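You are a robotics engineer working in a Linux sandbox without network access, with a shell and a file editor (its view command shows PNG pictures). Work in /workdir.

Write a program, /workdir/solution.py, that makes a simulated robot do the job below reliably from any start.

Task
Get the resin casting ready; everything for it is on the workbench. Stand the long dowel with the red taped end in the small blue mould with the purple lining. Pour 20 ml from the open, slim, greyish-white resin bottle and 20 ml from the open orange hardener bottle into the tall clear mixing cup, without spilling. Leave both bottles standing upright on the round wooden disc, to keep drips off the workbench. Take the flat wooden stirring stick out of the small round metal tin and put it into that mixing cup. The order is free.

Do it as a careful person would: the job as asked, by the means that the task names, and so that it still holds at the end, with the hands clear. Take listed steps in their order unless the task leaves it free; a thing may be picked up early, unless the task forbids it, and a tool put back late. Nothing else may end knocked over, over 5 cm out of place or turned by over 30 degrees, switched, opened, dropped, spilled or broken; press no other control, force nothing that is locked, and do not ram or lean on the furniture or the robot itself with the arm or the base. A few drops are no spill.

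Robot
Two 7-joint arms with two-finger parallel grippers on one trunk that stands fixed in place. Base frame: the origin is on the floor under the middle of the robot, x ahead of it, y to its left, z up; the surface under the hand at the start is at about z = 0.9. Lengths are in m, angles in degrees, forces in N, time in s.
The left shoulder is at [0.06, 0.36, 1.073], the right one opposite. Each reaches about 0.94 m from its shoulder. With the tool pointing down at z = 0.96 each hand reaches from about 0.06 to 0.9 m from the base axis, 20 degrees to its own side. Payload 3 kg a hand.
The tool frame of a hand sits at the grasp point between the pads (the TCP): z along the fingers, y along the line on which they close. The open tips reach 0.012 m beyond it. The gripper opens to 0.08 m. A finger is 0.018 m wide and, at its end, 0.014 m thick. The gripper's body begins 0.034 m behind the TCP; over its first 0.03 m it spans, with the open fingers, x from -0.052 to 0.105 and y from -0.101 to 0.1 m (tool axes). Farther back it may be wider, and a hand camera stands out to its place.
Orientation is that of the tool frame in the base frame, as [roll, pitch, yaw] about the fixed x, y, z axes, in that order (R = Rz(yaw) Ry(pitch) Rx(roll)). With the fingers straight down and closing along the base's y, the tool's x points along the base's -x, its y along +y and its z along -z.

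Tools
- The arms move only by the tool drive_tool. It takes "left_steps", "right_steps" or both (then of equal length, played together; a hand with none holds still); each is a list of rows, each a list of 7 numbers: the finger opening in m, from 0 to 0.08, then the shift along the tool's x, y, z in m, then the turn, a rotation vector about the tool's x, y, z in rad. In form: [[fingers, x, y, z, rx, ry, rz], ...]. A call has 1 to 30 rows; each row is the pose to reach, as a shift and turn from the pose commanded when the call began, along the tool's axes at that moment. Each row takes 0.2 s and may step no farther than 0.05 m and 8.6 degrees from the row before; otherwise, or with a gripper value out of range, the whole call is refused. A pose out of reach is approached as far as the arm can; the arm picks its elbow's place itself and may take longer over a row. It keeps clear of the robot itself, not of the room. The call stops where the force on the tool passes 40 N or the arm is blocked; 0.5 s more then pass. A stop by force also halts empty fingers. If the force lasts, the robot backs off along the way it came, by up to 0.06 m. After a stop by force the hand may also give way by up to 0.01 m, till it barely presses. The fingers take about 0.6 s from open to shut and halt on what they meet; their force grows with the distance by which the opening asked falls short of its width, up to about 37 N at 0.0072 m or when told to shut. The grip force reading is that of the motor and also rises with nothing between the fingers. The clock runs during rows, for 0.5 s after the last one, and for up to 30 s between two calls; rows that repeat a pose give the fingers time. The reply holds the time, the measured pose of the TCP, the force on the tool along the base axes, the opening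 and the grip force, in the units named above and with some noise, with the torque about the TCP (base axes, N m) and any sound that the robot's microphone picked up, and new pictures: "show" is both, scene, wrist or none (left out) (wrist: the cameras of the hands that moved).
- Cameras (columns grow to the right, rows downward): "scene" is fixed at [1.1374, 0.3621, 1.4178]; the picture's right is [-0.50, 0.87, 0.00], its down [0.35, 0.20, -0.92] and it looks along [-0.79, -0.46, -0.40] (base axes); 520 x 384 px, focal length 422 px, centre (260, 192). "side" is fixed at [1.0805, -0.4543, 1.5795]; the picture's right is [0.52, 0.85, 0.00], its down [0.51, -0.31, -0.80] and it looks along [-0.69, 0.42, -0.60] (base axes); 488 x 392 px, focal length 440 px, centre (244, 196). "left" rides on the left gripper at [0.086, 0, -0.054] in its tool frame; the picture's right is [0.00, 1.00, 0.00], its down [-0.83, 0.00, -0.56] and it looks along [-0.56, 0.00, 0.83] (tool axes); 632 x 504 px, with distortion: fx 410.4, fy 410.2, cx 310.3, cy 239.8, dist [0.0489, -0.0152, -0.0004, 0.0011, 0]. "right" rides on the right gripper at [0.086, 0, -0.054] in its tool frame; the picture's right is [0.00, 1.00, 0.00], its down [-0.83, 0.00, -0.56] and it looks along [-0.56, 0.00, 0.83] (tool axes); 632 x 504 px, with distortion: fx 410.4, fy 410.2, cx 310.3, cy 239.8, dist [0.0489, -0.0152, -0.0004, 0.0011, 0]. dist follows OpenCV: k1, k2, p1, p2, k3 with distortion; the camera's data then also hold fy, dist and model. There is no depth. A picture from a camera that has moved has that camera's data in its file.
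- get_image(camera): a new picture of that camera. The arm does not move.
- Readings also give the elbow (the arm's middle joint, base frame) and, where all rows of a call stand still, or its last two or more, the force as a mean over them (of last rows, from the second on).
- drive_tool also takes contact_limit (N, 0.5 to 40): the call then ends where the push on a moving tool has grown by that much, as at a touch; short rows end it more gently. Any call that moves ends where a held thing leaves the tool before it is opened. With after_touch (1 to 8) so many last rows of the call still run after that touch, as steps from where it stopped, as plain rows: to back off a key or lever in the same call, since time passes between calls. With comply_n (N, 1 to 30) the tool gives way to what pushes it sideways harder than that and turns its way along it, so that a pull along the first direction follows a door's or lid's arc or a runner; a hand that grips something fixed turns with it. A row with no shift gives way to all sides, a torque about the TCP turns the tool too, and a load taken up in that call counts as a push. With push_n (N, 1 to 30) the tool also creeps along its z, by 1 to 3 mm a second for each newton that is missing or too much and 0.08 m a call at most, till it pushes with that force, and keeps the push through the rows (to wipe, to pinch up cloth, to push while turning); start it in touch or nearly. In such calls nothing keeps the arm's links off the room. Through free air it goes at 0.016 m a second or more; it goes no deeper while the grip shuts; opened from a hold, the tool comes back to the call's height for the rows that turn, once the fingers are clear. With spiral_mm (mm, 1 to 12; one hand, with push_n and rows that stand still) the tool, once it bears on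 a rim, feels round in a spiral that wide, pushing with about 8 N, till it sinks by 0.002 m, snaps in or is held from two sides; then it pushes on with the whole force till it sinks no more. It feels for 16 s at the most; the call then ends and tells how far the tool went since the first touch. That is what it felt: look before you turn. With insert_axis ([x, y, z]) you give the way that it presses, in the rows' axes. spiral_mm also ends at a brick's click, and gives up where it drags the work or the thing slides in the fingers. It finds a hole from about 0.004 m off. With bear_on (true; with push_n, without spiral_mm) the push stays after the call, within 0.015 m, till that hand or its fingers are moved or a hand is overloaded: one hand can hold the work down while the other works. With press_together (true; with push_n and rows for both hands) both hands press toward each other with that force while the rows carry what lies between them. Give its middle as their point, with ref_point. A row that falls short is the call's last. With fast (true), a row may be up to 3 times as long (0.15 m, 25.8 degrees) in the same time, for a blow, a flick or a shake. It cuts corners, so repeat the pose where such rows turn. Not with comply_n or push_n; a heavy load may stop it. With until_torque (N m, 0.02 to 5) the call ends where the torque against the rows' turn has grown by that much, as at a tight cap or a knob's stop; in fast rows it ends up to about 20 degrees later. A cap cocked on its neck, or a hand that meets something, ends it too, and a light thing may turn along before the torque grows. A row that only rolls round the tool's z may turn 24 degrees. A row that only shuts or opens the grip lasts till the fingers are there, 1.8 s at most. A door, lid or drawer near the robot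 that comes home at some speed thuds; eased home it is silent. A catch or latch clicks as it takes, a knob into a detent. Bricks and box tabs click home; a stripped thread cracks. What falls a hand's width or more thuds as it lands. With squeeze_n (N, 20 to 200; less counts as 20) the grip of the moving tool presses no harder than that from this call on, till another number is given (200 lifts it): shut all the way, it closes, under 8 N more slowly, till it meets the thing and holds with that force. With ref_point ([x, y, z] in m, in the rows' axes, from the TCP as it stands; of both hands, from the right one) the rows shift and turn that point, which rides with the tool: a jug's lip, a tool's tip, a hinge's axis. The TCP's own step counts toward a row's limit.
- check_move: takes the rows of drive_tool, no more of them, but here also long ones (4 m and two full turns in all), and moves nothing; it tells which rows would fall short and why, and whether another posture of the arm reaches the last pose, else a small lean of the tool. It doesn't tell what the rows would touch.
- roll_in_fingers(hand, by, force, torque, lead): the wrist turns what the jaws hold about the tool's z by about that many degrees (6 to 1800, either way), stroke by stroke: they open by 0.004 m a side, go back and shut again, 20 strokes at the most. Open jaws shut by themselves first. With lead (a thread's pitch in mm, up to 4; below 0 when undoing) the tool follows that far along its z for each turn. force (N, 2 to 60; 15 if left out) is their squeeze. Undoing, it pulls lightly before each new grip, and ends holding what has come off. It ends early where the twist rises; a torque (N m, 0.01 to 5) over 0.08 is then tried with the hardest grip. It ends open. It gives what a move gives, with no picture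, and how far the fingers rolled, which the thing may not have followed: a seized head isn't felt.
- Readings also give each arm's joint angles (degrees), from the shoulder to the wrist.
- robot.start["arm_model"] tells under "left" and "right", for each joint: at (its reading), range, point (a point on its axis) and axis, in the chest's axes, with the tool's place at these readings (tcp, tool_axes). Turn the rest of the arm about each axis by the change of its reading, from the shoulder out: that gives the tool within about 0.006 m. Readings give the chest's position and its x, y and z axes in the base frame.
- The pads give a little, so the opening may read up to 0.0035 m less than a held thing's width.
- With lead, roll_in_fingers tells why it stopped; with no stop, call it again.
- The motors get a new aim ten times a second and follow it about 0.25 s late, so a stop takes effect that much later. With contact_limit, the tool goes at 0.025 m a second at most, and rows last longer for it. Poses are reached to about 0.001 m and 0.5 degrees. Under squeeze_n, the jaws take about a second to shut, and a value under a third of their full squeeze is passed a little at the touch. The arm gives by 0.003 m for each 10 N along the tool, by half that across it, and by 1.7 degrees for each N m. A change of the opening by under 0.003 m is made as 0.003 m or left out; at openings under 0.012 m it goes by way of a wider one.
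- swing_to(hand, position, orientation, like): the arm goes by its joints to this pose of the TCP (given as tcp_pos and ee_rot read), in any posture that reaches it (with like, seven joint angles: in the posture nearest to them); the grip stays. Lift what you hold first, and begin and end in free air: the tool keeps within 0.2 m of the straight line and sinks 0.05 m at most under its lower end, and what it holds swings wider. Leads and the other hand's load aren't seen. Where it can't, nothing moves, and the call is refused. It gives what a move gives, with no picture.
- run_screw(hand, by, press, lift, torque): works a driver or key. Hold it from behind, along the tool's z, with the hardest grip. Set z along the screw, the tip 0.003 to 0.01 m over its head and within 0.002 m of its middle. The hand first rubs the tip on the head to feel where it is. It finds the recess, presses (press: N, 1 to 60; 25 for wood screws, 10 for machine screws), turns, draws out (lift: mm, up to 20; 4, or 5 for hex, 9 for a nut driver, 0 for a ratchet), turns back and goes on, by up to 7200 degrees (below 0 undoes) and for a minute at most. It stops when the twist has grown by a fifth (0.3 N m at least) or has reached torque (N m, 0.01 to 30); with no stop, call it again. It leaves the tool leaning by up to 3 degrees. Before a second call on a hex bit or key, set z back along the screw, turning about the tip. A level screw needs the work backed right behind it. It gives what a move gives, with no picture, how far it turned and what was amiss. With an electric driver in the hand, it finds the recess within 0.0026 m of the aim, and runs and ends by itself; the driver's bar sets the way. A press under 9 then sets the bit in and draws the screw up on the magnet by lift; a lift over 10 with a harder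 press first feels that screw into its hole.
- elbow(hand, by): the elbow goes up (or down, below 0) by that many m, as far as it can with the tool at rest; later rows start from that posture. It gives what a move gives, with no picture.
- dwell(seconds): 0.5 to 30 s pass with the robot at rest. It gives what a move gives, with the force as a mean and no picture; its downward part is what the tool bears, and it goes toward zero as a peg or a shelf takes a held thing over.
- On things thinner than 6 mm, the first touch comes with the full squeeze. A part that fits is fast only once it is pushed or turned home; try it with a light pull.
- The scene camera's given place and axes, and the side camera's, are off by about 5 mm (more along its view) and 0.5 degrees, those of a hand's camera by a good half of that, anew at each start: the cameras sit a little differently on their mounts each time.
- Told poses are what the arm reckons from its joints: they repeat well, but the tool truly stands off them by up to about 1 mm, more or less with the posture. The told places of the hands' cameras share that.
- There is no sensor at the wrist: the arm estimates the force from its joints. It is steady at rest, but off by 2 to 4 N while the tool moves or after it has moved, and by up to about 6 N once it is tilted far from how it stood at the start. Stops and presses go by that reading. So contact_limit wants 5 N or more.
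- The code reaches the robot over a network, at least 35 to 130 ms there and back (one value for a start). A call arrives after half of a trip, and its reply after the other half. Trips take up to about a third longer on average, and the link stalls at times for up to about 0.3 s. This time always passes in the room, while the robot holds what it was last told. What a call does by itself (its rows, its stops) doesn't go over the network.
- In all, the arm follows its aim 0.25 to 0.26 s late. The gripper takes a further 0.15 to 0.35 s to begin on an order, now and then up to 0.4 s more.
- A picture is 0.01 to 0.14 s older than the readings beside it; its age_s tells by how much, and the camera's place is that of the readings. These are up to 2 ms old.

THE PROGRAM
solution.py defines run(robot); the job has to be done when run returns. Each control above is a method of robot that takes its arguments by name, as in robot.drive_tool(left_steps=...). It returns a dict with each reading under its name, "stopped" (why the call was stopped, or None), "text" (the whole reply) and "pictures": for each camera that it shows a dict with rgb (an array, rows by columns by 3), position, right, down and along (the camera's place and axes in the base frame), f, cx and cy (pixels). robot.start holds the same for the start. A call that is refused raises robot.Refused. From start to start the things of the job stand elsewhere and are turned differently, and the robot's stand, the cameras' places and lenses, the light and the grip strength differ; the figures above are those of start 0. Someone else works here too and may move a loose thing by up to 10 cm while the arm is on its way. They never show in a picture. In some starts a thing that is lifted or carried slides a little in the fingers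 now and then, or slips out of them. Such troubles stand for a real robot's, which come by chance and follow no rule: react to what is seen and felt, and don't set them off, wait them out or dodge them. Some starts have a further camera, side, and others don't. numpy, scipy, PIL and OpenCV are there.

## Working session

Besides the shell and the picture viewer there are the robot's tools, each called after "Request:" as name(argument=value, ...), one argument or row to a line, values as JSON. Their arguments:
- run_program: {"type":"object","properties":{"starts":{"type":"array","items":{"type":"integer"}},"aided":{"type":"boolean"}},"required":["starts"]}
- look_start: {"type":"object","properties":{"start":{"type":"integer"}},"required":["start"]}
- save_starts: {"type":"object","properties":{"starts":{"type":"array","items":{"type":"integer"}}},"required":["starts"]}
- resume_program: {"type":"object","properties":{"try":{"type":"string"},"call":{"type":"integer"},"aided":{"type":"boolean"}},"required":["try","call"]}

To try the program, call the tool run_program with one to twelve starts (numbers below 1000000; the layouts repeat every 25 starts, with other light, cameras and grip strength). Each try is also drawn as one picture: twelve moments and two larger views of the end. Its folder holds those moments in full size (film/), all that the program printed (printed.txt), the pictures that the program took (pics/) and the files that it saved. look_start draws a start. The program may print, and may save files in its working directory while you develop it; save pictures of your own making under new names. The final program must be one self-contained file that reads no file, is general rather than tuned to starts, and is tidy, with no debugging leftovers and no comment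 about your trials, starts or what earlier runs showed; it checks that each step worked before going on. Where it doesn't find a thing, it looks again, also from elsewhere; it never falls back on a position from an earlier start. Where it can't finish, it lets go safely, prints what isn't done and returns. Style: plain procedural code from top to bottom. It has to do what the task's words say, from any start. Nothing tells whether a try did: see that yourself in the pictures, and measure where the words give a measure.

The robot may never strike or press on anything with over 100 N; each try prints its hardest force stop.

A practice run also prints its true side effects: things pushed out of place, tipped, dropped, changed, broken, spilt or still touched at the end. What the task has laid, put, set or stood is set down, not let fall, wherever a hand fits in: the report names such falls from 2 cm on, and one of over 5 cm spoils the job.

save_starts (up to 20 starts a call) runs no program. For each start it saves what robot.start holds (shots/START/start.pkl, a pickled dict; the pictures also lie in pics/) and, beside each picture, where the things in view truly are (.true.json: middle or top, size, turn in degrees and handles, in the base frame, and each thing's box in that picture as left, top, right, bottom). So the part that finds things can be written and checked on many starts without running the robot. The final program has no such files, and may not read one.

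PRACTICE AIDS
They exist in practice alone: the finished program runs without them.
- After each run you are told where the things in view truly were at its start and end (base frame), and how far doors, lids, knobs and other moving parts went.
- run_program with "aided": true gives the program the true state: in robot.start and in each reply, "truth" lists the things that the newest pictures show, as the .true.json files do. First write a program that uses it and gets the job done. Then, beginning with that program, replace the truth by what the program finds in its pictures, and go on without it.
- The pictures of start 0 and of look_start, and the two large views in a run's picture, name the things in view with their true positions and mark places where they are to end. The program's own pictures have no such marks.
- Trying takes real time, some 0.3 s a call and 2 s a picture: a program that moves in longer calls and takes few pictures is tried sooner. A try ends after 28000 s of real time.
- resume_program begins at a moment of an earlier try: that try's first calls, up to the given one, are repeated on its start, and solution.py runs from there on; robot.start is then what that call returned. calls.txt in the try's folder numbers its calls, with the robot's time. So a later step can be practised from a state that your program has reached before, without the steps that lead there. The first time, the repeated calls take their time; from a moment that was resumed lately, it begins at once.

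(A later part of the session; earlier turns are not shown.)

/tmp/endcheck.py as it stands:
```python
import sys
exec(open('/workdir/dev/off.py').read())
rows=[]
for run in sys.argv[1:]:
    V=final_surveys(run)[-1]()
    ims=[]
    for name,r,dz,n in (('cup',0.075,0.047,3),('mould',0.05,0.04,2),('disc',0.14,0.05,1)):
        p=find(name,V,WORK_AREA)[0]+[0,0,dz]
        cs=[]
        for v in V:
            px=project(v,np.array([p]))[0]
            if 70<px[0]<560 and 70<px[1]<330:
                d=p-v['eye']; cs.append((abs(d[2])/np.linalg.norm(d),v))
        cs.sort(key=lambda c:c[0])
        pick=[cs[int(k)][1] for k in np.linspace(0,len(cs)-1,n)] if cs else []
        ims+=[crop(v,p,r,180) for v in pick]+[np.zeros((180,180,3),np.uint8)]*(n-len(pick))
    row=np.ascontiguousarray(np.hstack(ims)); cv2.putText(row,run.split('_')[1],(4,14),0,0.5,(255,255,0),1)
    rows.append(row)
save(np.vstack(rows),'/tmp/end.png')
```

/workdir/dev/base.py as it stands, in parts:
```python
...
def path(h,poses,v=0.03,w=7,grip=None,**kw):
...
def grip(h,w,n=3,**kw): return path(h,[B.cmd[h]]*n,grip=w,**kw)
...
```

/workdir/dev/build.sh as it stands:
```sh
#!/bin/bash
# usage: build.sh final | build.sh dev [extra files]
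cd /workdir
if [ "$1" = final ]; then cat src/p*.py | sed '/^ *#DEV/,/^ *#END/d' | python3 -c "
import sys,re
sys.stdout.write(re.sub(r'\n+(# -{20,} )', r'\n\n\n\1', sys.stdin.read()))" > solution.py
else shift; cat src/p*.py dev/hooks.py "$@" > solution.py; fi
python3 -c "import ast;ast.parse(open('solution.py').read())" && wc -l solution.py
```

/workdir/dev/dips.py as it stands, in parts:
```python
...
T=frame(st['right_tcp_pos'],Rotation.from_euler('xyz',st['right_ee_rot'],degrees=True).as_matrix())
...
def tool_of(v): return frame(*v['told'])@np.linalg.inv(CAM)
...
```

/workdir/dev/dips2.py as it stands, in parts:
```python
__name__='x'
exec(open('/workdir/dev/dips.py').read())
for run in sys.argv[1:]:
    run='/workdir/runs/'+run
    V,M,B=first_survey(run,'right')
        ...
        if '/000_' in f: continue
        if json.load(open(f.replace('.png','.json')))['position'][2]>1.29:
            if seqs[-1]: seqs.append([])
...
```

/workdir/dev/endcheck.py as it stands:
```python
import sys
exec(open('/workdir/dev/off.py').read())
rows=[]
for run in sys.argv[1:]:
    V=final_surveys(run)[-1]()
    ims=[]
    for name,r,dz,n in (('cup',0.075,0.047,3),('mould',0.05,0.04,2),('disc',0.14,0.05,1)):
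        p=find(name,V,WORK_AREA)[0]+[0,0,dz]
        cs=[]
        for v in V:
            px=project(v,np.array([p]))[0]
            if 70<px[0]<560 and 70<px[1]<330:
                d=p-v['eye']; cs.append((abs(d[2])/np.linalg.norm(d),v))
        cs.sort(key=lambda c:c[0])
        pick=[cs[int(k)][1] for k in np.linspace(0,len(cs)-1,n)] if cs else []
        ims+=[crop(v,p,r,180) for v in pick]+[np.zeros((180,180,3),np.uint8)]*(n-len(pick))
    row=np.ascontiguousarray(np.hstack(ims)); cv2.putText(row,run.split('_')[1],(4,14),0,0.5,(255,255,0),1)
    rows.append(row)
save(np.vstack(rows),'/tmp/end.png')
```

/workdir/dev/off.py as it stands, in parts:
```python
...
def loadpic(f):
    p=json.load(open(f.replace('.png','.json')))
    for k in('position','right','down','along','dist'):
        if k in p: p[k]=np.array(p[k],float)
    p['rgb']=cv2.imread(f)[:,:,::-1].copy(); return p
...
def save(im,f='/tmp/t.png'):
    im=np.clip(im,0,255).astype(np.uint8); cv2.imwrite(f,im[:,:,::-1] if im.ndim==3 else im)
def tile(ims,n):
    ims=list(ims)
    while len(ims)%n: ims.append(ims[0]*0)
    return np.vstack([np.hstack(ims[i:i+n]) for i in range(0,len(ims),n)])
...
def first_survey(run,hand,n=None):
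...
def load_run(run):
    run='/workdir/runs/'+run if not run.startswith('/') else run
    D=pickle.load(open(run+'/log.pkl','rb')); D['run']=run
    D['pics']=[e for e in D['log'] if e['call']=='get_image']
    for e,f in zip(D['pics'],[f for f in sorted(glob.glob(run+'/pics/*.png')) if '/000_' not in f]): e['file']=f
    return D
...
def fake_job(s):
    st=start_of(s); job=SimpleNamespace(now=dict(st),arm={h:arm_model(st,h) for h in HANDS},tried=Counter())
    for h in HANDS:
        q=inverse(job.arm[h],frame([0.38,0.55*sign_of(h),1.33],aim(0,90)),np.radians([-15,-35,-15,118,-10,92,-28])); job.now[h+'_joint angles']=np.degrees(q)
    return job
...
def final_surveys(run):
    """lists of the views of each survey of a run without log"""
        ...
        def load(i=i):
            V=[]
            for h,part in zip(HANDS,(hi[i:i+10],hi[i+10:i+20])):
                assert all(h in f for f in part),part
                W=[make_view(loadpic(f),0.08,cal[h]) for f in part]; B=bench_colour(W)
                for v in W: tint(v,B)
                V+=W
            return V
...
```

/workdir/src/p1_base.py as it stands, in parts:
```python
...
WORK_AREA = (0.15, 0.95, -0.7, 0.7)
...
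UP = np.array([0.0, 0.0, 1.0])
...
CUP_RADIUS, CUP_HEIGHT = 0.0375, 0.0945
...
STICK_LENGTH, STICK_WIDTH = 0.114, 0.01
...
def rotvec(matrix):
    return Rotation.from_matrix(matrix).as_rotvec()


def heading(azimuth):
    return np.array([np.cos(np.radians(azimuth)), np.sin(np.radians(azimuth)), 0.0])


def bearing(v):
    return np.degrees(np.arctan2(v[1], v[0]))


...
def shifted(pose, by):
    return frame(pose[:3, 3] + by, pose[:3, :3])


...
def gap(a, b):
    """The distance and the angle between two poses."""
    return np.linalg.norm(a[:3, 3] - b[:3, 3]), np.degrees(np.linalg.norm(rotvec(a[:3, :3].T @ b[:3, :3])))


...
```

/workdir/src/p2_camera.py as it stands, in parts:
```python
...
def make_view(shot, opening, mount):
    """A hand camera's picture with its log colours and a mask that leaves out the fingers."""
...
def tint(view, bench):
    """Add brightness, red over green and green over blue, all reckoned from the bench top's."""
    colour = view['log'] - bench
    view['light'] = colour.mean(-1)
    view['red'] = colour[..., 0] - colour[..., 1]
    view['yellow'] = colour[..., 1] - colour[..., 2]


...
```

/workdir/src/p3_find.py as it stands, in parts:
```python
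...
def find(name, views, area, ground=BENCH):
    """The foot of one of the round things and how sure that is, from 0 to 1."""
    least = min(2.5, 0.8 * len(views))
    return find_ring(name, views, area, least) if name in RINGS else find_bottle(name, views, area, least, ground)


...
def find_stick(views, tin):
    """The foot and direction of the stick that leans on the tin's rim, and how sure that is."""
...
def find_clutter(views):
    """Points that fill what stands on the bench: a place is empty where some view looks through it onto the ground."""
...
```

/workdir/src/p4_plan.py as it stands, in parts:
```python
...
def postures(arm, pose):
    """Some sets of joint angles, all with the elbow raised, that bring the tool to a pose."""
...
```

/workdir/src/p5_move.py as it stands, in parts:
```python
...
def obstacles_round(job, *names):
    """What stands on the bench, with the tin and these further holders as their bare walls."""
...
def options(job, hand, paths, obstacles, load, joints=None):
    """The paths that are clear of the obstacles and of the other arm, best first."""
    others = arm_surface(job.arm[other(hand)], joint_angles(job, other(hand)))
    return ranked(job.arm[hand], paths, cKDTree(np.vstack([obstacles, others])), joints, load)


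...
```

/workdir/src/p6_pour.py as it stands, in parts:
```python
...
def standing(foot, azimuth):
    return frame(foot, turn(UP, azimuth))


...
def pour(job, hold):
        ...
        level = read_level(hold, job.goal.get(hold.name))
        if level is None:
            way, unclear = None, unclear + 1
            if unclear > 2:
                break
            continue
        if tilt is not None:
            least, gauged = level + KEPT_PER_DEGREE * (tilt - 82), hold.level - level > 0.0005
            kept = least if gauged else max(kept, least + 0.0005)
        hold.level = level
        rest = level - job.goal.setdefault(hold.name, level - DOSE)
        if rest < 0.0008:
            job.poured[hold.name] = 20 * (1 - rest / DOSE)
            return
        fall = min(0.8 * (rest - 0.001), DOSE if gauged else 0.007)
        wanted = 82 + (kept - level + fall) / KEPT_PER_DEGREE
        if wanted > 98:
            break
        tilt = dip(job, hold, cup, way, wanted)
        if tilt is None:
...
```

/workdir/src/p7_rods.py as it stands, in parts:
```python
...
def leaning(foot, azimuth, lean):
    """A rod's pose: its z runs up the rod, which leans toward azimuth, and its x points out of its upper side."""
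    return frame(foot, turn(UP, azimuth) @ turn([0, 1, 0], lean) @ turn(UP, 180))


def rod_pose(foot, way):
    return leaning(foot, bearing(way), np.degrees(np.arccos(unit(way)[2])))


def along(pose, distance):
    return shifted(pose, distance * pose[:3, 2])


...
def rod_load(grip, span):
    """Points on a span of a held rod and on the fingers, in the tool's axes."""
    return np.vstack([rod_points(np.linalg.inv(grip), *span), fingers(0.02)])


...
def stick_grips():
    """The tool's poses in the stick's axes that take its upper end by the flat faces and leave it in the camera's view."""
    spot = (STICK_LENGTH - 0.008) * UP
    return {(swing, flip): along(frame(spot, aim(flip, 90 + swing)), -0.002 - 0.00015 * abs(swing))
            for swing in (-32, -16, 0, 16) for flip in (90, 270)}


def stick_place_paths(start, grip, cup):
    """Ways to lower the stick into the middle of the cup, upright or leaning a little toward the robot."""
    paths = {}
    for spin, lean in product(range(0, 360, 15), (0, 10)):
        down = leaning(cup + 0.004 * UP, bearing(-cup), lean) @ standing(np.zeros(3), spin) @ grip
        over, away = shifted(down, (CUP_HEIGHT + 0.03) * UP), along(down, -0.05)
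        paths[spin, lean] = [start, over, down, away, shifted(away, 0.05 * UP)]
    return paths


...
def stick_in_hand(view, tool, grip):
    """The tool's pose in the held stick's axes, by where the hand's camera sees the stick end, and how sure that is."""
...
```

View /tmp/end.png

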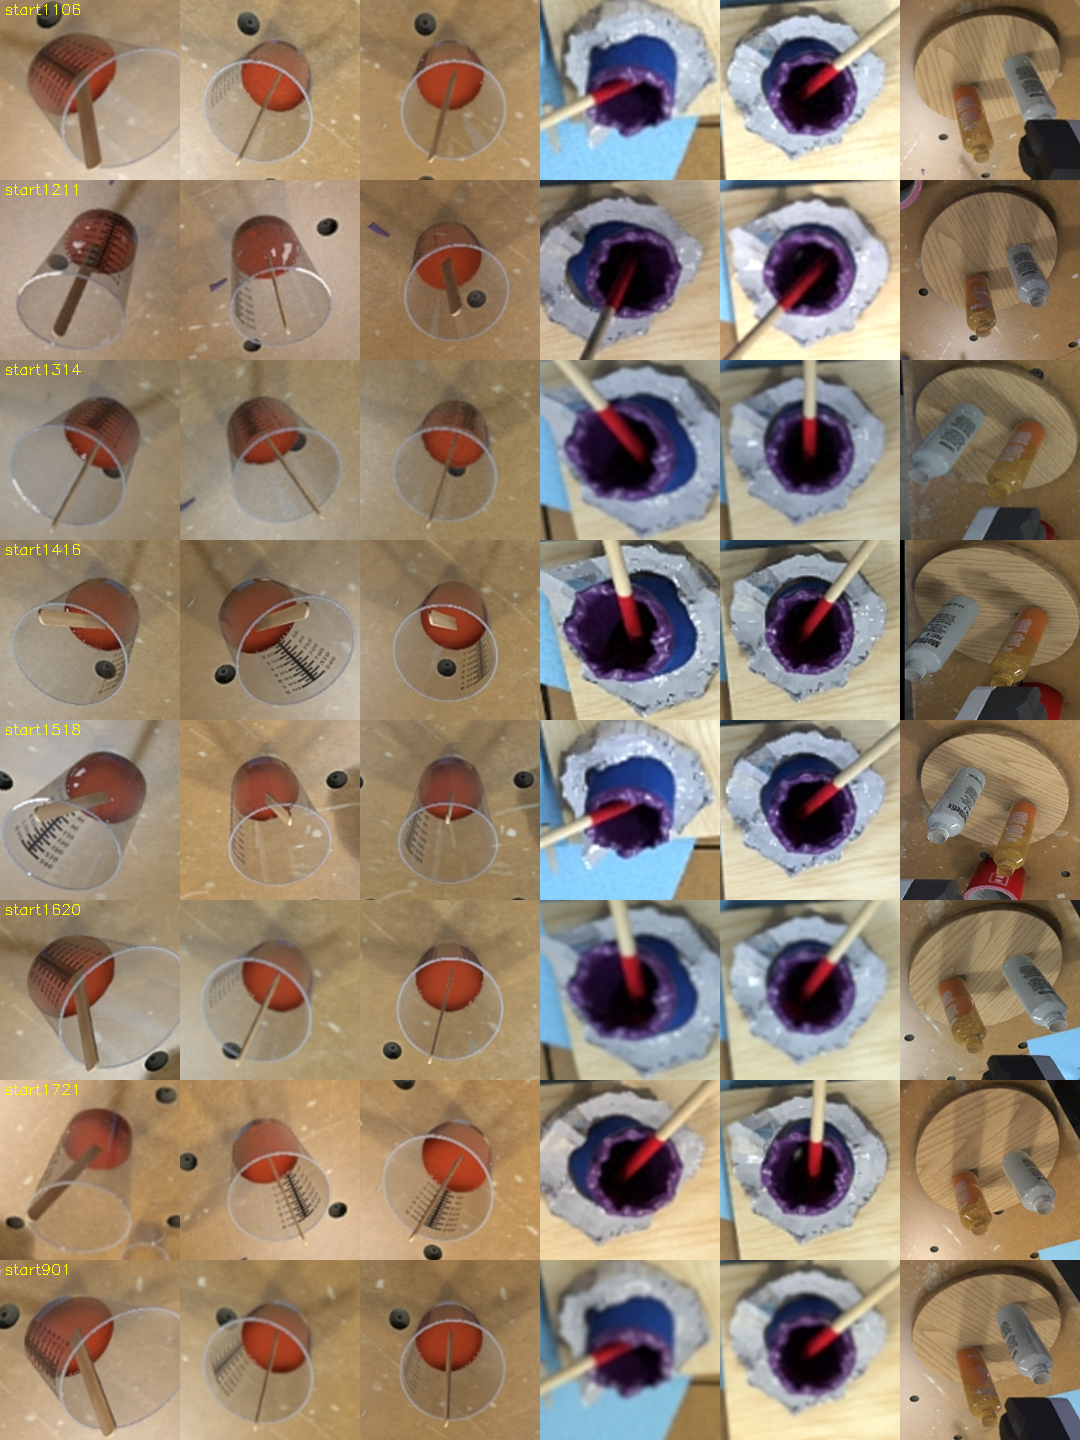

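Request:
run_program(
  starts=[1824,1919,2109,2203,2315,2423,2505,2602],
)

```text
start 1824: the program ran to its end; ended at 798 s after 502 calls; force stops 0; side effects: none; picture: runs/030_start1824/film.png
truly, at the start (base frame, m): taped dowel middle [0.362, 0.282, 0.903], turned -7.0 degrees; silicone mould middle [0.398, 0.103, 0.931], turned 90.0 degrees; resin bottle middle [0.606, -0.1, 0.96], turned 138.0 degrees; mixing cup middle [0.515, -0.027, 0.947], turned -5.0 degrees; round table top middle [0.351, -0.273, 0.909], turned 8.0 degrees; hardener bottle middle [0.609, -0.338, 0.96], turned 85.0 degrees; stirring stick middle [0.571, 0.231, 0.954], turned 85.0 degrees; resin box lid middle [0.424, 0.379, 1.042], turned to 36.5 degrees (shut 0.0, open 170.0); stick tin middle [0.56, 0.22, 0.934], turned 90.0 degrees; resin box middle [0.423, 0.379, 0.963], turned 60.0 degrees; measuring cup middle [0.569, 0.132, 0.916], turned -120.0 degrees; putty plug middle [0.771, 0.145, 1.007], turned 90.0 degrees; plywood offcut middle [0.415, 0.141, 0.906], turned 94.0 degrees; crumpled cling film middle [0.398, 0.098, 0.918]; measuring cup middle [0.575, 0.064, 0.916], turned 110.0 degrees; vase middle [0.771, 0.145, 0.96], turned 90.0 degrees
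truly, at the end (base frame, m): taped dowel middle [0.34, 0.136, 1.011], turned -30.0 degrees; silicone mould middle [0.397, 0.103, 0.931], turned 90.0 degrees; resin bottle middle [0.305, -0.261, 0.978], turned -88.0 degrees; mixing cup middle [0.515, -0.027, 0.947], turned -5.0 degrees; round table top middle [0.351, -0.273, 0.909], turned 8.0 degrees; hardener bottle middle [0.397, -0.261, 0.978], turned -95.0 degrees; stirring stick middle [0.516, -0.032, 0.961], turned 19.0 degrees; resin box lid middle [0.424, 0.379, 1.042], turned to 36.5 degrees (shut 0.0, open 170.0); sheathing tape middle [0.43, -0.6, 0.93], turned 90.0 degrees; resin box middle [0.423, 0.379, 0.963], turned 60.0 degrees; tape scrap middle [0.355, 0.621, 0.911], turned 26.0 degrees; paint stand middle [0.409, 0.636, 0.925], turned 24.0 degrees
truly, parts that move: resin box lid turns from 0 (shut) to 170 (open) degrees: 36.5 at the start, 36.5 to 36.5 on the way, 36.5 at the end
Poured 19.4 ml of resin.
Poured 20.9 ml of hardener.

start 1919: the program ran to its end; ended at 1103 s after 664 calls; force stops 0; side effects: none; picture: runs/030_start1919/film.png
truly, at the start (base frame, m): taped dowel middle [0.362, 0.282, 0.903], turned -7.0 degrees; silicone mould middle [0.398, 0.103, 0.931], turned 90.0 degrees; resin bottle middle [0.565, -0.057, 0.96], turned -73.0 degrees; mixing cup middle [0.665, -0.129, 0.947], turned -95.0 degrees; round table top middle [0.338, -0.367, 0.909], turned -68.0 degrees; hardener bottle middle [0.701, -0.003, 0.96], turned 59.0 degrees; stirring stick middle [0.571, 0.231, 0.954], turned 85.0 degrees; resin box lid middle [0.424, 0.379, 1.042], turned to 36.5 degrees (shut 0.0, open 170.0); stick tin middle [0.56, 0.22, 0.934],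 turned 90.0 degrees; bottle cap middle [0.7, -0.37, 0.908], turned 90.0 degrees; bottle cap middle [0.7, -0.3, 0.908], turned 90.0 degrees; resin box middle [0.423, 0.379, 0.963], turned 60.0 degrees; measuring cup middle [0.569, 0.132, 0.916], turned -120.0 degrees; masking tape middle [0.65, -0.5, 0.917], turned 90.0 degrees; putty plug middle [0.771, 0.145, 1.007], turned 90.0 degrees; putty scrap middle [0.636, -0.194, 0.901], turned 62.0 degrees
truly, at the end (base frame, m): taped dowel middle [0.342, 0.138, 1.011], turned -30.0 degrees; silicone mould middle [0.398, 0.103, 0.931], turned 90.0 degrees; resin bottle middle [0.292, -0.353, 0.978], turned 114.0 degrees; mixing cup middle [0.673, -0.123, 0.947], turned -95.0 degrees; round table top middle [0.338, -0.367, 0.909], turned -69.0 degrees; hardener bottle middle [0.388, -0.377, 0.978], turned -112.0 degrees; stirring stick middle [0.686, -0.125, 0.958], turned -10.0 degrees; resin box lid middle [0.424, 0.379, 1.042], turned to 36.5 degrees (shut 0.0, open 170.0); sheathing tape middle [0.43, -0.6, 0.93], turned 90.0 degrees; resin box middle [0.423, 0.379, 0.963], turned 60.0 degrees; tape scrap middle [0.355, 0.621, 0.911], turned 26.0 degrees; paint stand middle [0.409, 0.636, 0.925], turned 24.0 degrees; paint stand middle [0.259, 0.688, 0.925], turned 82.0 degrees
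truly, parts that move: resin box lid turns from 0 (shut) to 170 (open) degrees: 36.5 at the start, 36.5 to 36.5 on the way, 36.5 at the end
Setback in putting the stirring stick into the mixing cup: there is no clear way to put the stick into the cup
Poured 19.1 ml of resin.
Poured 19.4 ml of hardener.

start 2109: the program ran to its end; ended at 918 s after 560 calls; force stops 0; side effects: none; picture: runs/030_start2109/film.png
truly, at the start (base frame, m): taped dowel middle [0.399, 0.25, 0.903], turned -176.0 degrees; silicone mould middle [0.398, 0.053, 0.931], turned 90.0 degrees; resin bottle middle [0.51, -0.32, 0.96], turned 179.0 degrees; mixing cup middle [0.74, -0.106, 0.947], turned 99.0 degrees; round table top middle [0.33, -0.378, 0.909], turned 2.0 degrees; hardener bottle middle [0.498, -0.07, 0.96], turned -125.0 degrees; stirring stick middle [0.571, 0.181, 0.954], turned 85.0 degrees; resin box lid middle [0.424, 0.329, 1.042], turned to 36.5 degrees (shut 0.0, open 170.0); stick tin middle [0.56, 0.17, 0.934], turned 90.0 degrees; resin box middle [0.423, 0.329, 0.963], turned 60.0 degrees; plywood offcut middle [0.415, 0.091, 0.906], turned 94.0 degrees; crumpled cling film middle [0.398, 0.048, 0.918]; measuring cup middle [0.569, 0.082, 0.916], turned -120.0 degrees; measuring cup middle [0.575, 0.014, 0.916], turned 110.0 degrees; putty plug middle [0.771, 0.095, 1.007], turned 90.0 degrees
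truly, at the end (base frame, m): taped dowel middle [0.379, 0.118, 1.01], turned -75.0 degrees; silicone mould middle [0.398, 0.053, 0.931], turned 90.0 degrees; resin bottle middle [0.282, -0.366, 0.978], turned -91.0 degrees; mixing cup middle [0.74, -0.106, 0.947], turned 99.0 degrees; round table top middle [0.33, -0.378, 0.909], turned 2.0 degrees; hardener bottle middle [0.376, -0.39, 0.978], turned -94.0 degrees; stirring stick middle [0.731, -0.1, 0.957], turned 153.0 degrees; resin box lid middle [0.424, 0.329, 1.042], turned to 36.5 degrees (shut 0.0, open 170.0); sheathing tape middle [0.43, -0.65, 0.93], turned 90.0 degrees; paint stand middle [0.409, 0.586, 0.925], turned 24.0 degrees; tape scrap middle [0.355, 0.571, 0.911], turned 26.0 degrees; paint stand middle [0.378, 0.67, 0.924], turned 102.0 degrees; paint stand middle [0.259, 0.638, 0.925], turned 82.0 degrees; resin box middle [0.423, 0.329, 0.963], turned 60.0 degrees
truly, parts that move: resin box lid turns from 0 (shut) to 170 (open) degrees: 36.5 at the start, 36.5 to 36.5 on the way, 36.5 at the end
Poured 20.4 ml of resin.
Poured 19.6 ml of hardener.

start 2203: the program ran to its end; ended at 791 s after 500 calls; force stops 0; side effects: none; picture: runs/030_start2203/film.png
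truly, at the start (base frame, m): taped dowel middle [0.507, 0.319, 0.903], turned -91.0 degrees; silicone mould middle [0.398, 0.053, 0.931], turned 90.0 degrees; resin bottle middle [0.489, -0.223, 0.96], turned -160.0 degrees; mixing cup middle [0.717, -0.12, 0.947], turned 100.0 degrees; round table top middle [0.373, -0.419, 0.909], turned 42.0 degrees; hardener bottle middle [0.603, -0.372, 0.96], turned 99.0 degrees; stirring stick middle [0.571, 0.181, 0.954], turned 85.0 degrees; resin box lid middle [0.424, 0.329, 1.042], turned to 36.5 degrees (shut 0.0, open 170.0); stick tin middle [0.56, 0.17, 0.934], turned 90.0 degrees; putty plug middle [0.771, 0.095, 1.007], turned 90.0 degrees; measuring cup middle [0.569, 0.082, 0.916], turned -120.0 degrees; measuring cup middle [0.575, 0.014, 0.916], turned 110.0 degrees; plywood offcut middle [0.415, 0.091, 0.906], turned 94.0 degrees; resin box middle [0.423, 0.329, 0.963], turned 60.0 degrees; vase middle [0.771, 0.095, 0.96], turned 90.0 degrees; crumpled cling film middle [0.398, 0.048, 0.918]
truly, at the end (base frame, m): taped dowel middle [0.462, 0.054, 1.011], turned -180.0 degrees; silicone mould middle [0.395, 0.055, 0.931], turned 89.0 degrees; resin bottle middle [0.332, -0.394, 0.978], turned -108.0 degrees; mixing cup middle [0.717, -0.12, 0.947], turned 100.0 degrees; round table top middle [0.373, -0.419, 0.909], turned 42.0 degrees; hardener bottle middle [0.421, -0.404, 0.978], turned -81.0 degrees; stirring stick middle [0.704, -0.116, 0.958], turned 169.0 degrees; resin box lid middle [0.424, 0.329, 1.042], turned to 36.5 degrees (shut 0.0, open 170.0); sheathing tape middle [0.43, -0.65, 0.93], turned 90.0 degrees; paint stand middle [0.409, 0.586, 0.925], turned 24.0 degrees; tape scrap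 middle [0.355, 0.571, 0.911], turned 26.0 degrees; paint stand middle [0.378, 0.67, 0.924], turned 102.0 degrees; paint stand middle [0.259, 0.638, 0.925], turned 82.0 degrees; resin box middle [0.423, 0.329, 0.963], turned 60.0 degrees
truly, parts that move: resin box lid turns from 0 (shut) to 170 (open) degrees: 36.5 at the start, 36.5 to 36.5 on the way, 36.5 at the end
Poured 22.1 ml of resin.
Poured 20.6 ml of hardener.

start 2315: the program ran to its end; ended at 1088 s after 684 calls; force stops 0; side effects: none; picture: runs/030_start2315/film.png
truly, at the start (base frame, m): taped dowel middle [0.563, 0.434, 0.903], turned 75.0 degrees; silicone mould middle [0.448, 0.153, 0.931], turned 90.0 degrees; resin bottle middle [0.669, -0.217, 0.96], turned 138.0 degrees; mixing cup middle [0.759, -0.011, 0.947], turned -84.0 degrees; round table top middle [0.371, -0.299, 0.909], turned 172.0 degrees; hardener bottle middle [0.741, -0.154, 0.96], turned 151.0 degrees; stirring stick middle [0.621, 0.281, 0.954], turned 85.0 degrees; resin box lid middle [0.474, 0.429, 1.042], turned to 36.5 degrees (shut 0.0, open 170.0); stick tin middle [0.61, 0.27, 0.934], turned 90.0 degrees; resin box middle [0.473, 0.429, 0.963], turned 60.0 degrees; measuring cup middle [0.619, 0.182, 0.916], turned -120.0 degrees; putty plug middle [0.82, 0.195, 1.007], turned 90.0 degrees; plywood offcut middle [0.465, 0.191, 0.906], turned 94.0 degrees; crumpled cling film middle [0.448, 0.148, 0.918]; measuring cup middle [0.625, 0.114, 0.916], turned 110.0 degrees; vase middle [0.82, 0.195, 0.96], turned 90.0 degrees
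truly, at the end (base frame, m): taped dowel middle [0.48, 0.21, 1.011], turned -120.0 degrees; silicone mould middle [0.447, 0.153, 0.931], turned 90.0 degrees; resin bottle middle [0.328, -0.286, 0.978], turned -41.0 degrees; mixing cup middle [0.759, -0.011, 0.947], turned -84.0 degrees; round table top middle [0.371, -0.299, 0.909], turned 172.0 degrees; hardener bottle middle [0.419, -0.31, 0.978], turned -74.0 degrees; stirring stick middle [0.758, -0.011, 0.961], turned -60.0 degrees; resin box lid middle [0.474, 0.429, 1.042], turned to 36.5 degrees (shut 0.0, open 170.0); resin box middle [0.473, 0.429, 0.963], turned 60.0 degrees; sheathing tape middle [0.48, -0.55, 0.93], turned 90.0 degrees; tape measure middle [0.38, -0.73, 0.933], turned 110.0 degrees; tape scrap middle [0.405, 0.671, 0.911], turned 26.0 degrees; paint stand middle [0.459, 0.686, 0.925], turned 24.0 degrees
truly, parts that move: resin box lid turns from 0 (shut) to 170 (open) degrees: 36.5 at the start, 36.5 to 36.5 on the way, 36.5 at the end
Setback in putting the stirring stick into the mixing cup: there is no clear way to put the stick into the cup
Poured 20.6 ml of resin.
Poured 20.4 ml of hardener.

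start 2423: the program ran to its end; ended at 769 s after 495 calls; force stops 0; side effects: none; picture: runs/030_start2423/film.png
truly, at the start (base frame, m): taped dowel middle [0.538, 0.247, 0.903], turned -3.0 degrees; silicone mould middle [0.448, 0.053, 0.931], turned 90.0 degrees; resin bottle middle [0.371, -0.202, 0.96], turned 110.0 degrees; mixing cup middle [0.594, -0.119, 0.947], turned 18.0 degrees; round table top middle [0.428, -0.432, 0.909], turned -154.0 degrees; hardener bottle middle [0.701, -0.186, 0.96], turned 87.0 degrees; stirring stick middle [0.621, 0.181, 0.954], turned 85.0 degrees; resin box lid middle [0.474, 0.329, 1.042], turned to 36.5 degrees (shut 0.0, open 170.0); crumpled cling film middle [0.448, 0.048, 0.918]; resin box middle [0.473, 0.329, 0.963], turned 60.0 degrees; plywood offcut middle [0.465, 0.091, 0.906], turned 94.0 degrees; stick tin middle [0.61, 0.17, 0.934], turned 90.0 degrees; measuring cup middle [0.619, 0.082, 0.916], turned -120.0 degrees
truly, at the end (base frame, m): taped dowel middle [0.466, 0.117, 1.011], turned -105.0 degrees; silicone mould middle [0.448, 0.053, 0.931], turned 90.0 degrees; resin bottle middle [0.386, -0.407, 0.978], turned 110.0 degrees; mixing cup middle [0.594, -0.119, 0.947], turned 18.0 degrees; round table top middle [0.428, -0.432, 0.909], turned -154.0 degrees; hardener bottle middle [0.477, -0.432, 0.978], turned -154.0 degrees; stirring stick middle [0.606, -0.126, 0.958], turned -36.0 degrees; resin box lid middle [0.474, 0.329, 1.042], turned to 36.5 degrees (shut 0.0, open 170.0); tape scrap middle [0.405, 0.571, 0.911], turned 26.0 degrees; sheathing tape middle [0.48, -0.65, 0.93], turned 90.0 degrees; paint stand middle [0.459, 0.586, 0.925], turned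 24.0 degrees; paint stand middle [0.309, 0.638, 0.925], turned 82.0 degrees; paint stand middle [0.428, 0.67, 0.924], turned 102.0 degrees; resin box middle [0.473, 0.329, 0.963], turned 60.0 degrees
truly, parts that move: resin box lid turns from 0 (shut) to 170 (open) degrees: 36.5 at the start, 36.5 to 36.5 on the way, 36.5 at the end
Poured 19.1 ml of resin.
Poured 19.6 ml of hardener.

start 2505: the program ran to its end; ended at 782 s after 490 calls; force stops 0; side effects: none; picture: runs/030_start2505/film.png
truly, at the start (base frame, m): taped dowel middle [0.362, 0.282, 0.903], turned -7.0 degrees; silicone mould middle [0.398, 0.103, 0.931], turned 90.0 degrees; resin bottle middle [0.603, -0.283, 0.96], turned 155.0 degrees; mixing cup middle [0.565, -0.042, 0.947], turned -175.0 degrees; round table top middle [0.359, -0.38, 0.909], turned 90.0 degrees; hardener bottle middle [0.667, -0.029, 0.96], turned 39.0 degrees; stirring stick middle [0.571, 0.231, 0.954], turned 85.0 degrees; resin box lid middle [0.424, 0.379, 1.042], turned to 36.5 degrees (shut 0.0, open 170.0); stick tin middle [0.56, 0.22, 0.934], turned 90.0 degrees; putty plug middle [0.771, 0.145, 1.007], turned 90.0 degrees; resin box middle [0.423, 0.379, 0.963], turned 60.0 degrees; measuring cup middle [0.569, 0.132, 0.916], turned -120.0 degrees; vase middle [0.771, 0.145, 0.96], turned 90.0 degrees; measuring cup middle [0.575, 0.064, 0.916], turned 110.0 degrees; plywood offcut middle [0.415, 0.141, 0.906], turned 94.0 degrees; crumpled cling film middle [0.398, 0.098, 0.918]
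truly, at the end (base frame, m): taped dowel middle [0.341, 0.136, 1.011], turned -30.0 degrees; silicone mould middle [0.398, 0.103, 0.931], turned 90.0 degrees; resin bottle middle [0.316, -0.367, 0.978], turned -86.0 degrees; mixing cup middle [0.565, -0.042, 0.947], turned -175.0 degrees; round table top middle [0.359, -0.38, 0.909], turned 90.0 degrees; hardener bottle middle [0.406, -0.368, 0.978], turned 70.0 degrees; stirring stick middle [0.579, -0.043, 0.958], turned -5.0 degrees; resin box lid middle [0.424, 0.379, 1.042], turned to 36.5 degrees (shut 0.0, open 170.0); sheathing tape middle [0.43, -0.6, 0.93], turned 90.0 degrees; resin box middle [0.423, 0.379, 0.963], turned 60.0 degrees; tape scrap middle [0.355, 0.621, 0.911], turned 26.0 degrees; paint stand middle [0.409, 0.636, 0.925], turned 24.0 degrees; paint stand middle [0.259, 0.688, 0.925], turned 82.0 degrees
truly, parts that move: resin box lid turns from 0 (shut) to 170 (open) degrees: 36.5 at the start, 36.5 to 36.5 on the way, 36.5 at the end
Poured 20.6 ml of resin.
Poured 19.4 ml of hardener.

start 2602: the program ran to its end; ended at 754 s after 483 calls; force stops 0; side effects: none; picture: runs/030_start2602/film.png
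truly, at the start (base frame, m): taped dowel middle [0.341, 0.451, 0.903], turned -153.0 degrees; silicone mould middle [0.398, 0.053, 0.931], turned 90.0 degrees; resin bottle middle [0.39, -0.2, 0.96], turned -14.0 degrees; mixing cup middle [0.59, -0.132, 0.947], turned -138.0 degrees; round table top middle [0.459, -0.443, 0.909], turned -94.0 degrees; hardener bottle middle [0.811, -0.186, 0.96], turned 7.0 degrees; stirring stick middle [0.571, 0.181, 0.954], turned 85.0 degrees; resin box lid middle [0.424, 0.329, 1.042], turned to 36.5 degrees (shut 0.0, open 170.0); stick tin middle [0.56, 0.17, 0.934], turned 90.0 degrees; resin box middle [0.423, 0.329, 0.963], turned 60.0 degrees; crumpled cling film middle [0.398, 0.048, 0.918]; plywood offcut middle [0.415, 0.091, 0.906], turned 94.0 degrees; measuring cup middle [0.569, 0.082, 0.916], turned -120.0 degrees; measuring cup middle [0.575, 0.014, 0.916], turned 110.0 degrees; putty plug middle [0.771, 0.095, 1.007], turned 90.0 degrees; bottle cap middle [0.7, -0.35, 0.908], turned 90.0 degrees
truly, at the end (base frame, m): taped dowel middle [0.342, 0.022, 1.011], turned 30.0 degrees; silicone mould middle [0.401, 0.055, 0.931], turned 91.0 degrees; resin bottle middle [0.419, -0.419, 0.978], turned 31.0 degrees; mixing cup middle [0.59, -0.132, 0.947], turned -138.0 degrees; round table top middle [0.459, -0.443, 0.909], turned -94.0 degrees; hardener bottle middle [0.502, -0.466, 0.978], turned 37.0 degrees; stirring stick middle [0.604, -0.138, 0.958], turned -27.0 degrees; resin box lid middle [0.424, 0.329, 1.042], turned to 36.5 degrees (shut 0.0, open 170.0); sheathing tape middle [0.43, -0.65, 0.93], turned 90.0 degrees; paint stand middle [0.409, 0.586, 0.925], turned 24.0 degrees; tape scrap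 middle [0.355, 0.571, 0.911], turned 26.0 degrees; paint stand middle [0.378, 0.67, 0.924], turned 102.0 degrees; paint stand middle [0.259, 0.638, 0.925], turned 82.0 degrees; resin box middle [0.423, 0.329, 0.963], turned 60.0 degrees
truly, parts that move: resin box lid turns from 0 (shut) to 170 (open) degrees: 36.5 at the start, 36.5 to 36.5 on the way, 36.5 at the end
Poured 20.9 ml of resin.
Poured 19.4 ml of hardener.
```

```bash
cd /workdir
cat > dev/stick_log.py <<'E'
__name__='x'
exec(open('/workdir/dev/dips.py').read())
ims=[]
for name in sys.argv[1:]:
    run='/workdir/runs/'+name
    V,M,B=first_survey(run,'left')
    fs=sorted(glob.glob(run+'/pics/*.png'),key=lambda f:int(os.path.basename(f).split('_')[0]))
    fs=[f for f in fs if '/000_' not in f]
    S=final_surveys(name); high=0; seqs={}
    for f in fs:
        if json.load(open(f.replace('.png','.json')))['position'][2]>1.29: high+=1
        else: seqs.setdefault(high//20-1,[]).append(f)
    for k,seq in seqs.items():
        if 'left' not in seq[0] or len(seq)<2 or 'left' not in seq[1]: continue
        W=S[k](); tin=find('tin',W,WORK_AREA)[0]; foot,way,sc=find_stick(W,tin); rod=rod_pose(foot,way)
        v=make_view(loadpic(seq[0]),0.02,M); grasp=along(tool_of(v),0.06); G=stick_grips()
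        key=min(G,key=lambda k:gap(rod@G[k],grasp)[1]); grip=G[key]; line=[]
        for f in seq[1:]:
            if 'left' not in f: continue
            v=make_view(loadpic(f),0.0015,M); tint(v,B)
            held,score=stick_in_hand(v,tool_of(v),grip)
            line.append('%s %+.0f° (%.2f)'%(os.path.basename(f)[:3],np.degrees(rotvec(grip[:3,:3].T@held[:3,:3])[1]),score))
            im=cv2.resize(v['rgb'][60:400,170:450],None,fx=0.7,fy=0.7,interpolation=cv2.INTER_AREA); cv2.putText(im,name[9:]+' '+line[-1].replace('°',''),(2,12),0,0.45,(255,255,0),1); ims.append(im)
        print(name,'tin',tin[:2].round(3),'stick %.2f elev %.0f az %.0f'%(sc,np.degrees(np.arcsin(way[2])),bearing(way)),key,line,flush=True)
save(tile(ims,6))
E
python3 dev/stick_log.py $(cd runs; ls -d 030_*); python3 dev/dips2.py 030_start2203 030_start1919
```

```text
030_start1824 tin [0.56  0.219] stick 0.71 elev 61 az 89 (16, 90) ['384 -10° (0.99)', '387 -10° (0.82)']
030_start1919 tin [0.561 0.221] stick 0.74 elev 61 az 93 (16, 90) ['470 -12° (1.00)']
030_start1919 tin [0.568 0.226] stick 0.76 elev 56 az 84 (-32, 270) ['556 -4° (0.85)']
030_start2109 tin [0.561 0.169] stick 0.78 elev 60 az 87 (-32, 270) ['362 +6° (0.63)']
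030_start2203 tin [0.56  0.172] stick 0.78 elev 61 az 88 (-32, 270) ['382 +11° (0.89)', '385 +11° (0.67)']
030_start2315 tin [0.611 0.27 ] stick 0.74 elev 62 az 86 (16, 90) ['397 -7° (0.98)']
030_start2315 tin [0.617 0.273] stick 0.73 elev 56 az 88 (-32, 270) ['485 -15° (0.05)']
030_start2423 tin [0.611 0.17 ] stick 0.75 elev 60 az 84 (16, 90) ['376 -9° (1.00)', '379 -9° (0.67)']
030_start2505 tin [0.562 0.22 ] stick 0.73 elev 61 az 87 (16, 90) ['372 -11° (0.99)', '375 -11° (0.67)']
030_start2602 tin [0.561 0.17 ] stick 0.75 elev 61 az 88 (16, 90) ['362 -11° (1.00)', '365 -11° (0.79)']
030_start2203 res 093(60.0) 099:60.0 [83.7°] 110:54.8 [85.9° SLID(0.8mm 0.5°)] 121:46.4 [86.3° SLID(0.9mm 0.6°)] 132:45.6 [86.7° SLID(0.7mm 0.2°)] 142:42.4 SLID(1.5mm 0.4°) 147:42.4 151:42.4
030_start2203 har 241(62.6) 246:62.2 [83.3°] 256:56.0 [85.6°] 266:49.6 SLID(0.6mm 0.4°) 270:49.4 [85.2°] 280:49.2 [85.8°] 290:45.6 294:46.0
030_start1919 res 093(51.0) 100:51.0 SLID(0.8mm 0.4°) 104:51.0 [86.0°] 115:48.0 120:48.0 [86.6°] 131:44.6 [88.2°] 141:39.4 [88.9°] 152:36.0 [89.2° SLID(0.7mm 0.3°)] 162:36.2 SLID(0.9mm 0.1°) 167:36.2 [88.1°] 177:36.0 [88.2°] 187:36.0 [87.9°] 197:36.0 [87.8° SLID(1.4mm 0.5°)] 207:36.2 SLID(2.2mm 0.7°) 211:36.0 216:36.0
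030_start1919 har 312(49.8) 317:49.4 [86.9°] 327:40.0 SLID(2.7mm 0.8°) 331:40.2 [88.5°] 341:39.2 [89.5°] 351:35.8 [89.9°] 360:34.8 [90.0°] 370:34.2 [90.1°] 379:33.8 384:33.4
```

View /tmp/t.png

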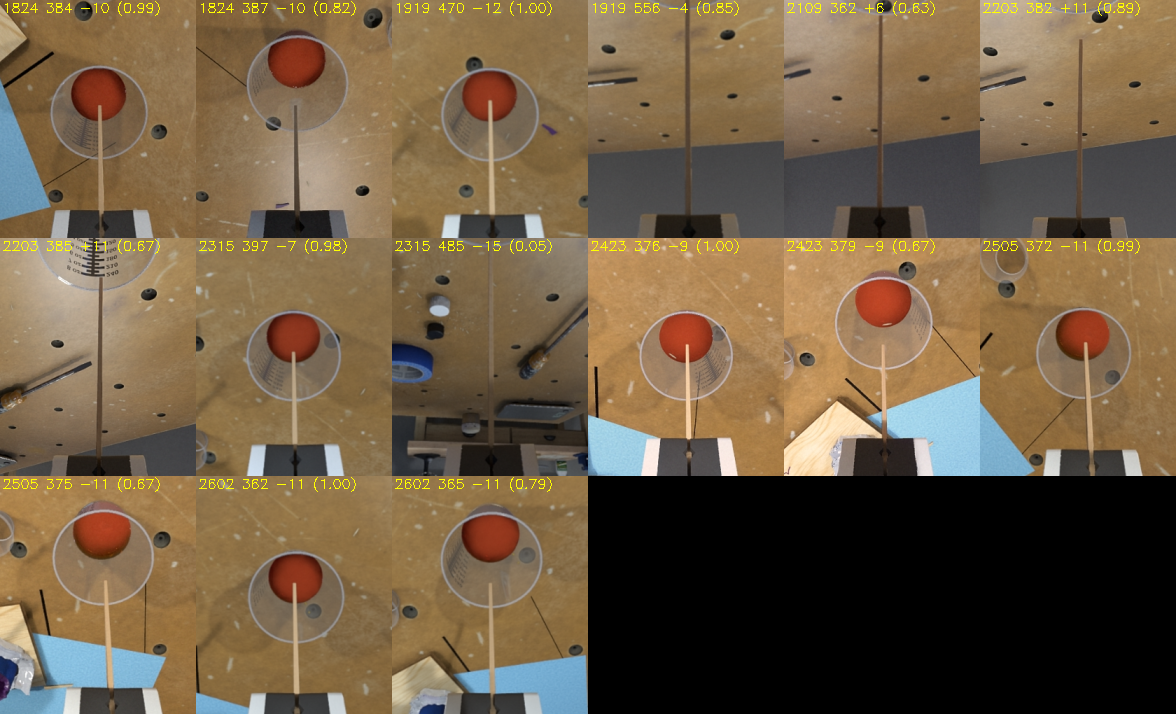

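```bash
cd /workdir; cat > /tmp/a.py <<'E'
__name__='x'
exec(open('/workdir/dev/dips.py').read())
def paths_for(start,grip,cup,k,leans):
    paths={}
    for spin,lean in product(range(0,360,15),leans):
        down=leaning(cup+0.004*UP+k*lean*heading(bearing(cup)),bearing(-cup),lean)@standing(np.zeros(3),spin)@grip
        over,away=shifted(down,(CUP_HEIGHT+0.03)*UP),along(down,-0.05)
        paths[spin,lean]=[start,over,down,away,shifted(away,0.05*UP)]
    return paths
for name,pic,key in (('027_start619','380',(16,90)),('030_start1919','470',(16,90)),('030_start2315','397',(16,90)),('030_start2505','372',(16,90)),('030_start2203','382',(-32,270))):
    run='/workdir/runs/'+name; V,M,B=first_survey(run,'left'); c=f'/tmp/so_{name}.pkl'
    if not os.path.exists(c):
        W=final_surveys(name)[2](); tin=find('tin',W,WORK_AREA)[0]; cup=find('cup',W,WORK_AREA)[0]
        pickle.dump((tin,cup,find_stick(W,tin),find_clutter(W)),open(c,'wb'))
    tin,cup,_,clutter=pickle.load(open(c,'rb'))
    v=make_view(loadpic(f'{run}/pics/{pic}_left.png'),0.0015,M); tint(v,B); tool=tool_of(v)
    held,_=stick_in_hand(v,tool,stick_grips()[key])
    job=fake_job(0); job.clutter=clutter; job.rods={}; job.found={'cup':cup,'tin':tin}; obs=obstacles_round(job,'cup')
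    qs=postures(job.arm['left'],tool); q=qs[len(qs)//2]
    for k,leans in ((0,(0,10)),(0.0008,(0,5,10)),(0.001,(0,5,10))):
        f=options(job,'left',paths_for(tool,held,cup,k,leans),obs,rod_load(held,(0,STICK_LENGTH)),q)
        print(name,k,dict(Counter(k[1] for _,k,_ in f)),[(round(float(m),2),k) for m,k,_ in f[:3]])
E
python3 /tmp/a.py
```

```text
027_start619 0 {} []
027_start619 0.0008 {5: 8, 10: 3} [(0.41, (90, 5)), (0.4, (75, 5)), (0.37, (60, 5))]
027_start619 0.001 {5: 8, 10: 9} [(0.42, (90, 5)), (0.41, (75, 5)), (0.4, (90, 10))]
030_start1919 0 {} []
030_start1919 0.0008 {5: 8, 10: 3} [(0.4, (90, 5)), (0.39, (75, 5)), (0.36, (60, 5))]
030_start1919 0.001 {5: 7, 10: 9} [(0.4, (90, 5)), (0.4, (90, 10)), (0.4, (75, 5))]
030_start2315 0 {0: 2} [(0.22, (60, 0)), (0.19, (75, 0))]
030_start2315 0.0008 {5: 6, 10: 4, 0: 2} [(0.48, (90, 5)), (0.46, (75, 5)), (0.43, (60, 5))]
030_start2315 0.001 {5: 6, 10: 8, 0: 2} [(0.48, (90, 5)), (0.48, (75, 5)), (0.45, (60, 5))]
030_start2505 0 {0: 19, 10: 2} [(0.75, (90, 0)), (0.75, (105, 0)), (0.74, (120, 0))]
030_start2505 0.0008 {0: 19, 5: 19, 10: 9} [(0.75, (90, 0)), (0.75, (105, 0)), (0.74, (120, 0))]
030_start2505 0.001 {0: 19, 5: 19, 10: 14} [(0.75, (90, 0)), (0.75, (105, 0)), (0.74, (120, 0))]
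030_start2203 0 {0: 6} [(0.59, (60, 0)), (0.58, (75, 0)), (0.57, (45, 0))]
030_start2203 0.0008 {0: 6, 5: 9, 10: 5} [(0.59, (60, 0)), (0.58, (75, 0)), (0.57, (45, 0))]
030_start2203 0.001 {0: 6, 5: 9, 10: 10} [(0.59, (60, 0)), (0.58, (75, 0)), (0.57, (45, 0))]
```

```bash
cd /workdir; python3 - <<'E'
def sub(p,a,b):
    s=open(p).read(); assert s.count(a)==1,(p,a); open(p,'w').write(s.replace(a,b))
sub('src/p7_rods.py','''    for spin, lean in product(range(0, 360, 15), (0, 10)):
        down = leaning(cup + 0.004 * UP, bearing(-cup), lean) @ standing(np.zeros(3), spin) @ grip
''','''    for spin, lean in product(range(0, 360, 15), (0, 5, 10)):
        foot = cup + 0.004 * UP + 0.001 * lean * heading(bearing(cup))
        down = leaning(foot, bearing(-cup), lean) @ standing(np.zeros(3), spin) @ grip
''')
sub('src/p6_pour.py','max(kept, least + 0.0005)','max(kept, least + 0.0008)')
sub('src/p6_pour.py','if rest < 0.0008:','if rest < 0.0009:')
E
dev/build.sh final; diff solution.py dev/final_v6.py; cp solution.py dev/final_v7.py; python3 dev/endcheck.py $(cd runs; ls -d 030_*); cp /tmp/end.png /tmp/end30.png
```

```text
1641 solution.py
1237c1237
<             kept = least if gauged else max(kept, least + 0.0008)
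---
>             kept = least if gauged else max(kept, least + 0.0005)
1240c1240
<         if rest < 0.0009:
---
>         if rest < 0.0008:
1368,1370c1368,1369
<     for spin, lean in product(range(0, 360, 15), (0, 5, 10)):
<         foot = cup + 0.004 * UP + 0.001 * lean * heading(bearing(cup))
<         down = leaning(foot, bearing(-cup), lean) @ standing(np.zeros(3), spin) @ grip
---
>     for spin, lean in product(range(0, 360, 15), (0, 10)):
>         down = leaning(cup + 0.004 * UP, bearing(-cup), lean) @ standing(np.zeros(3), spin) @ grip
```

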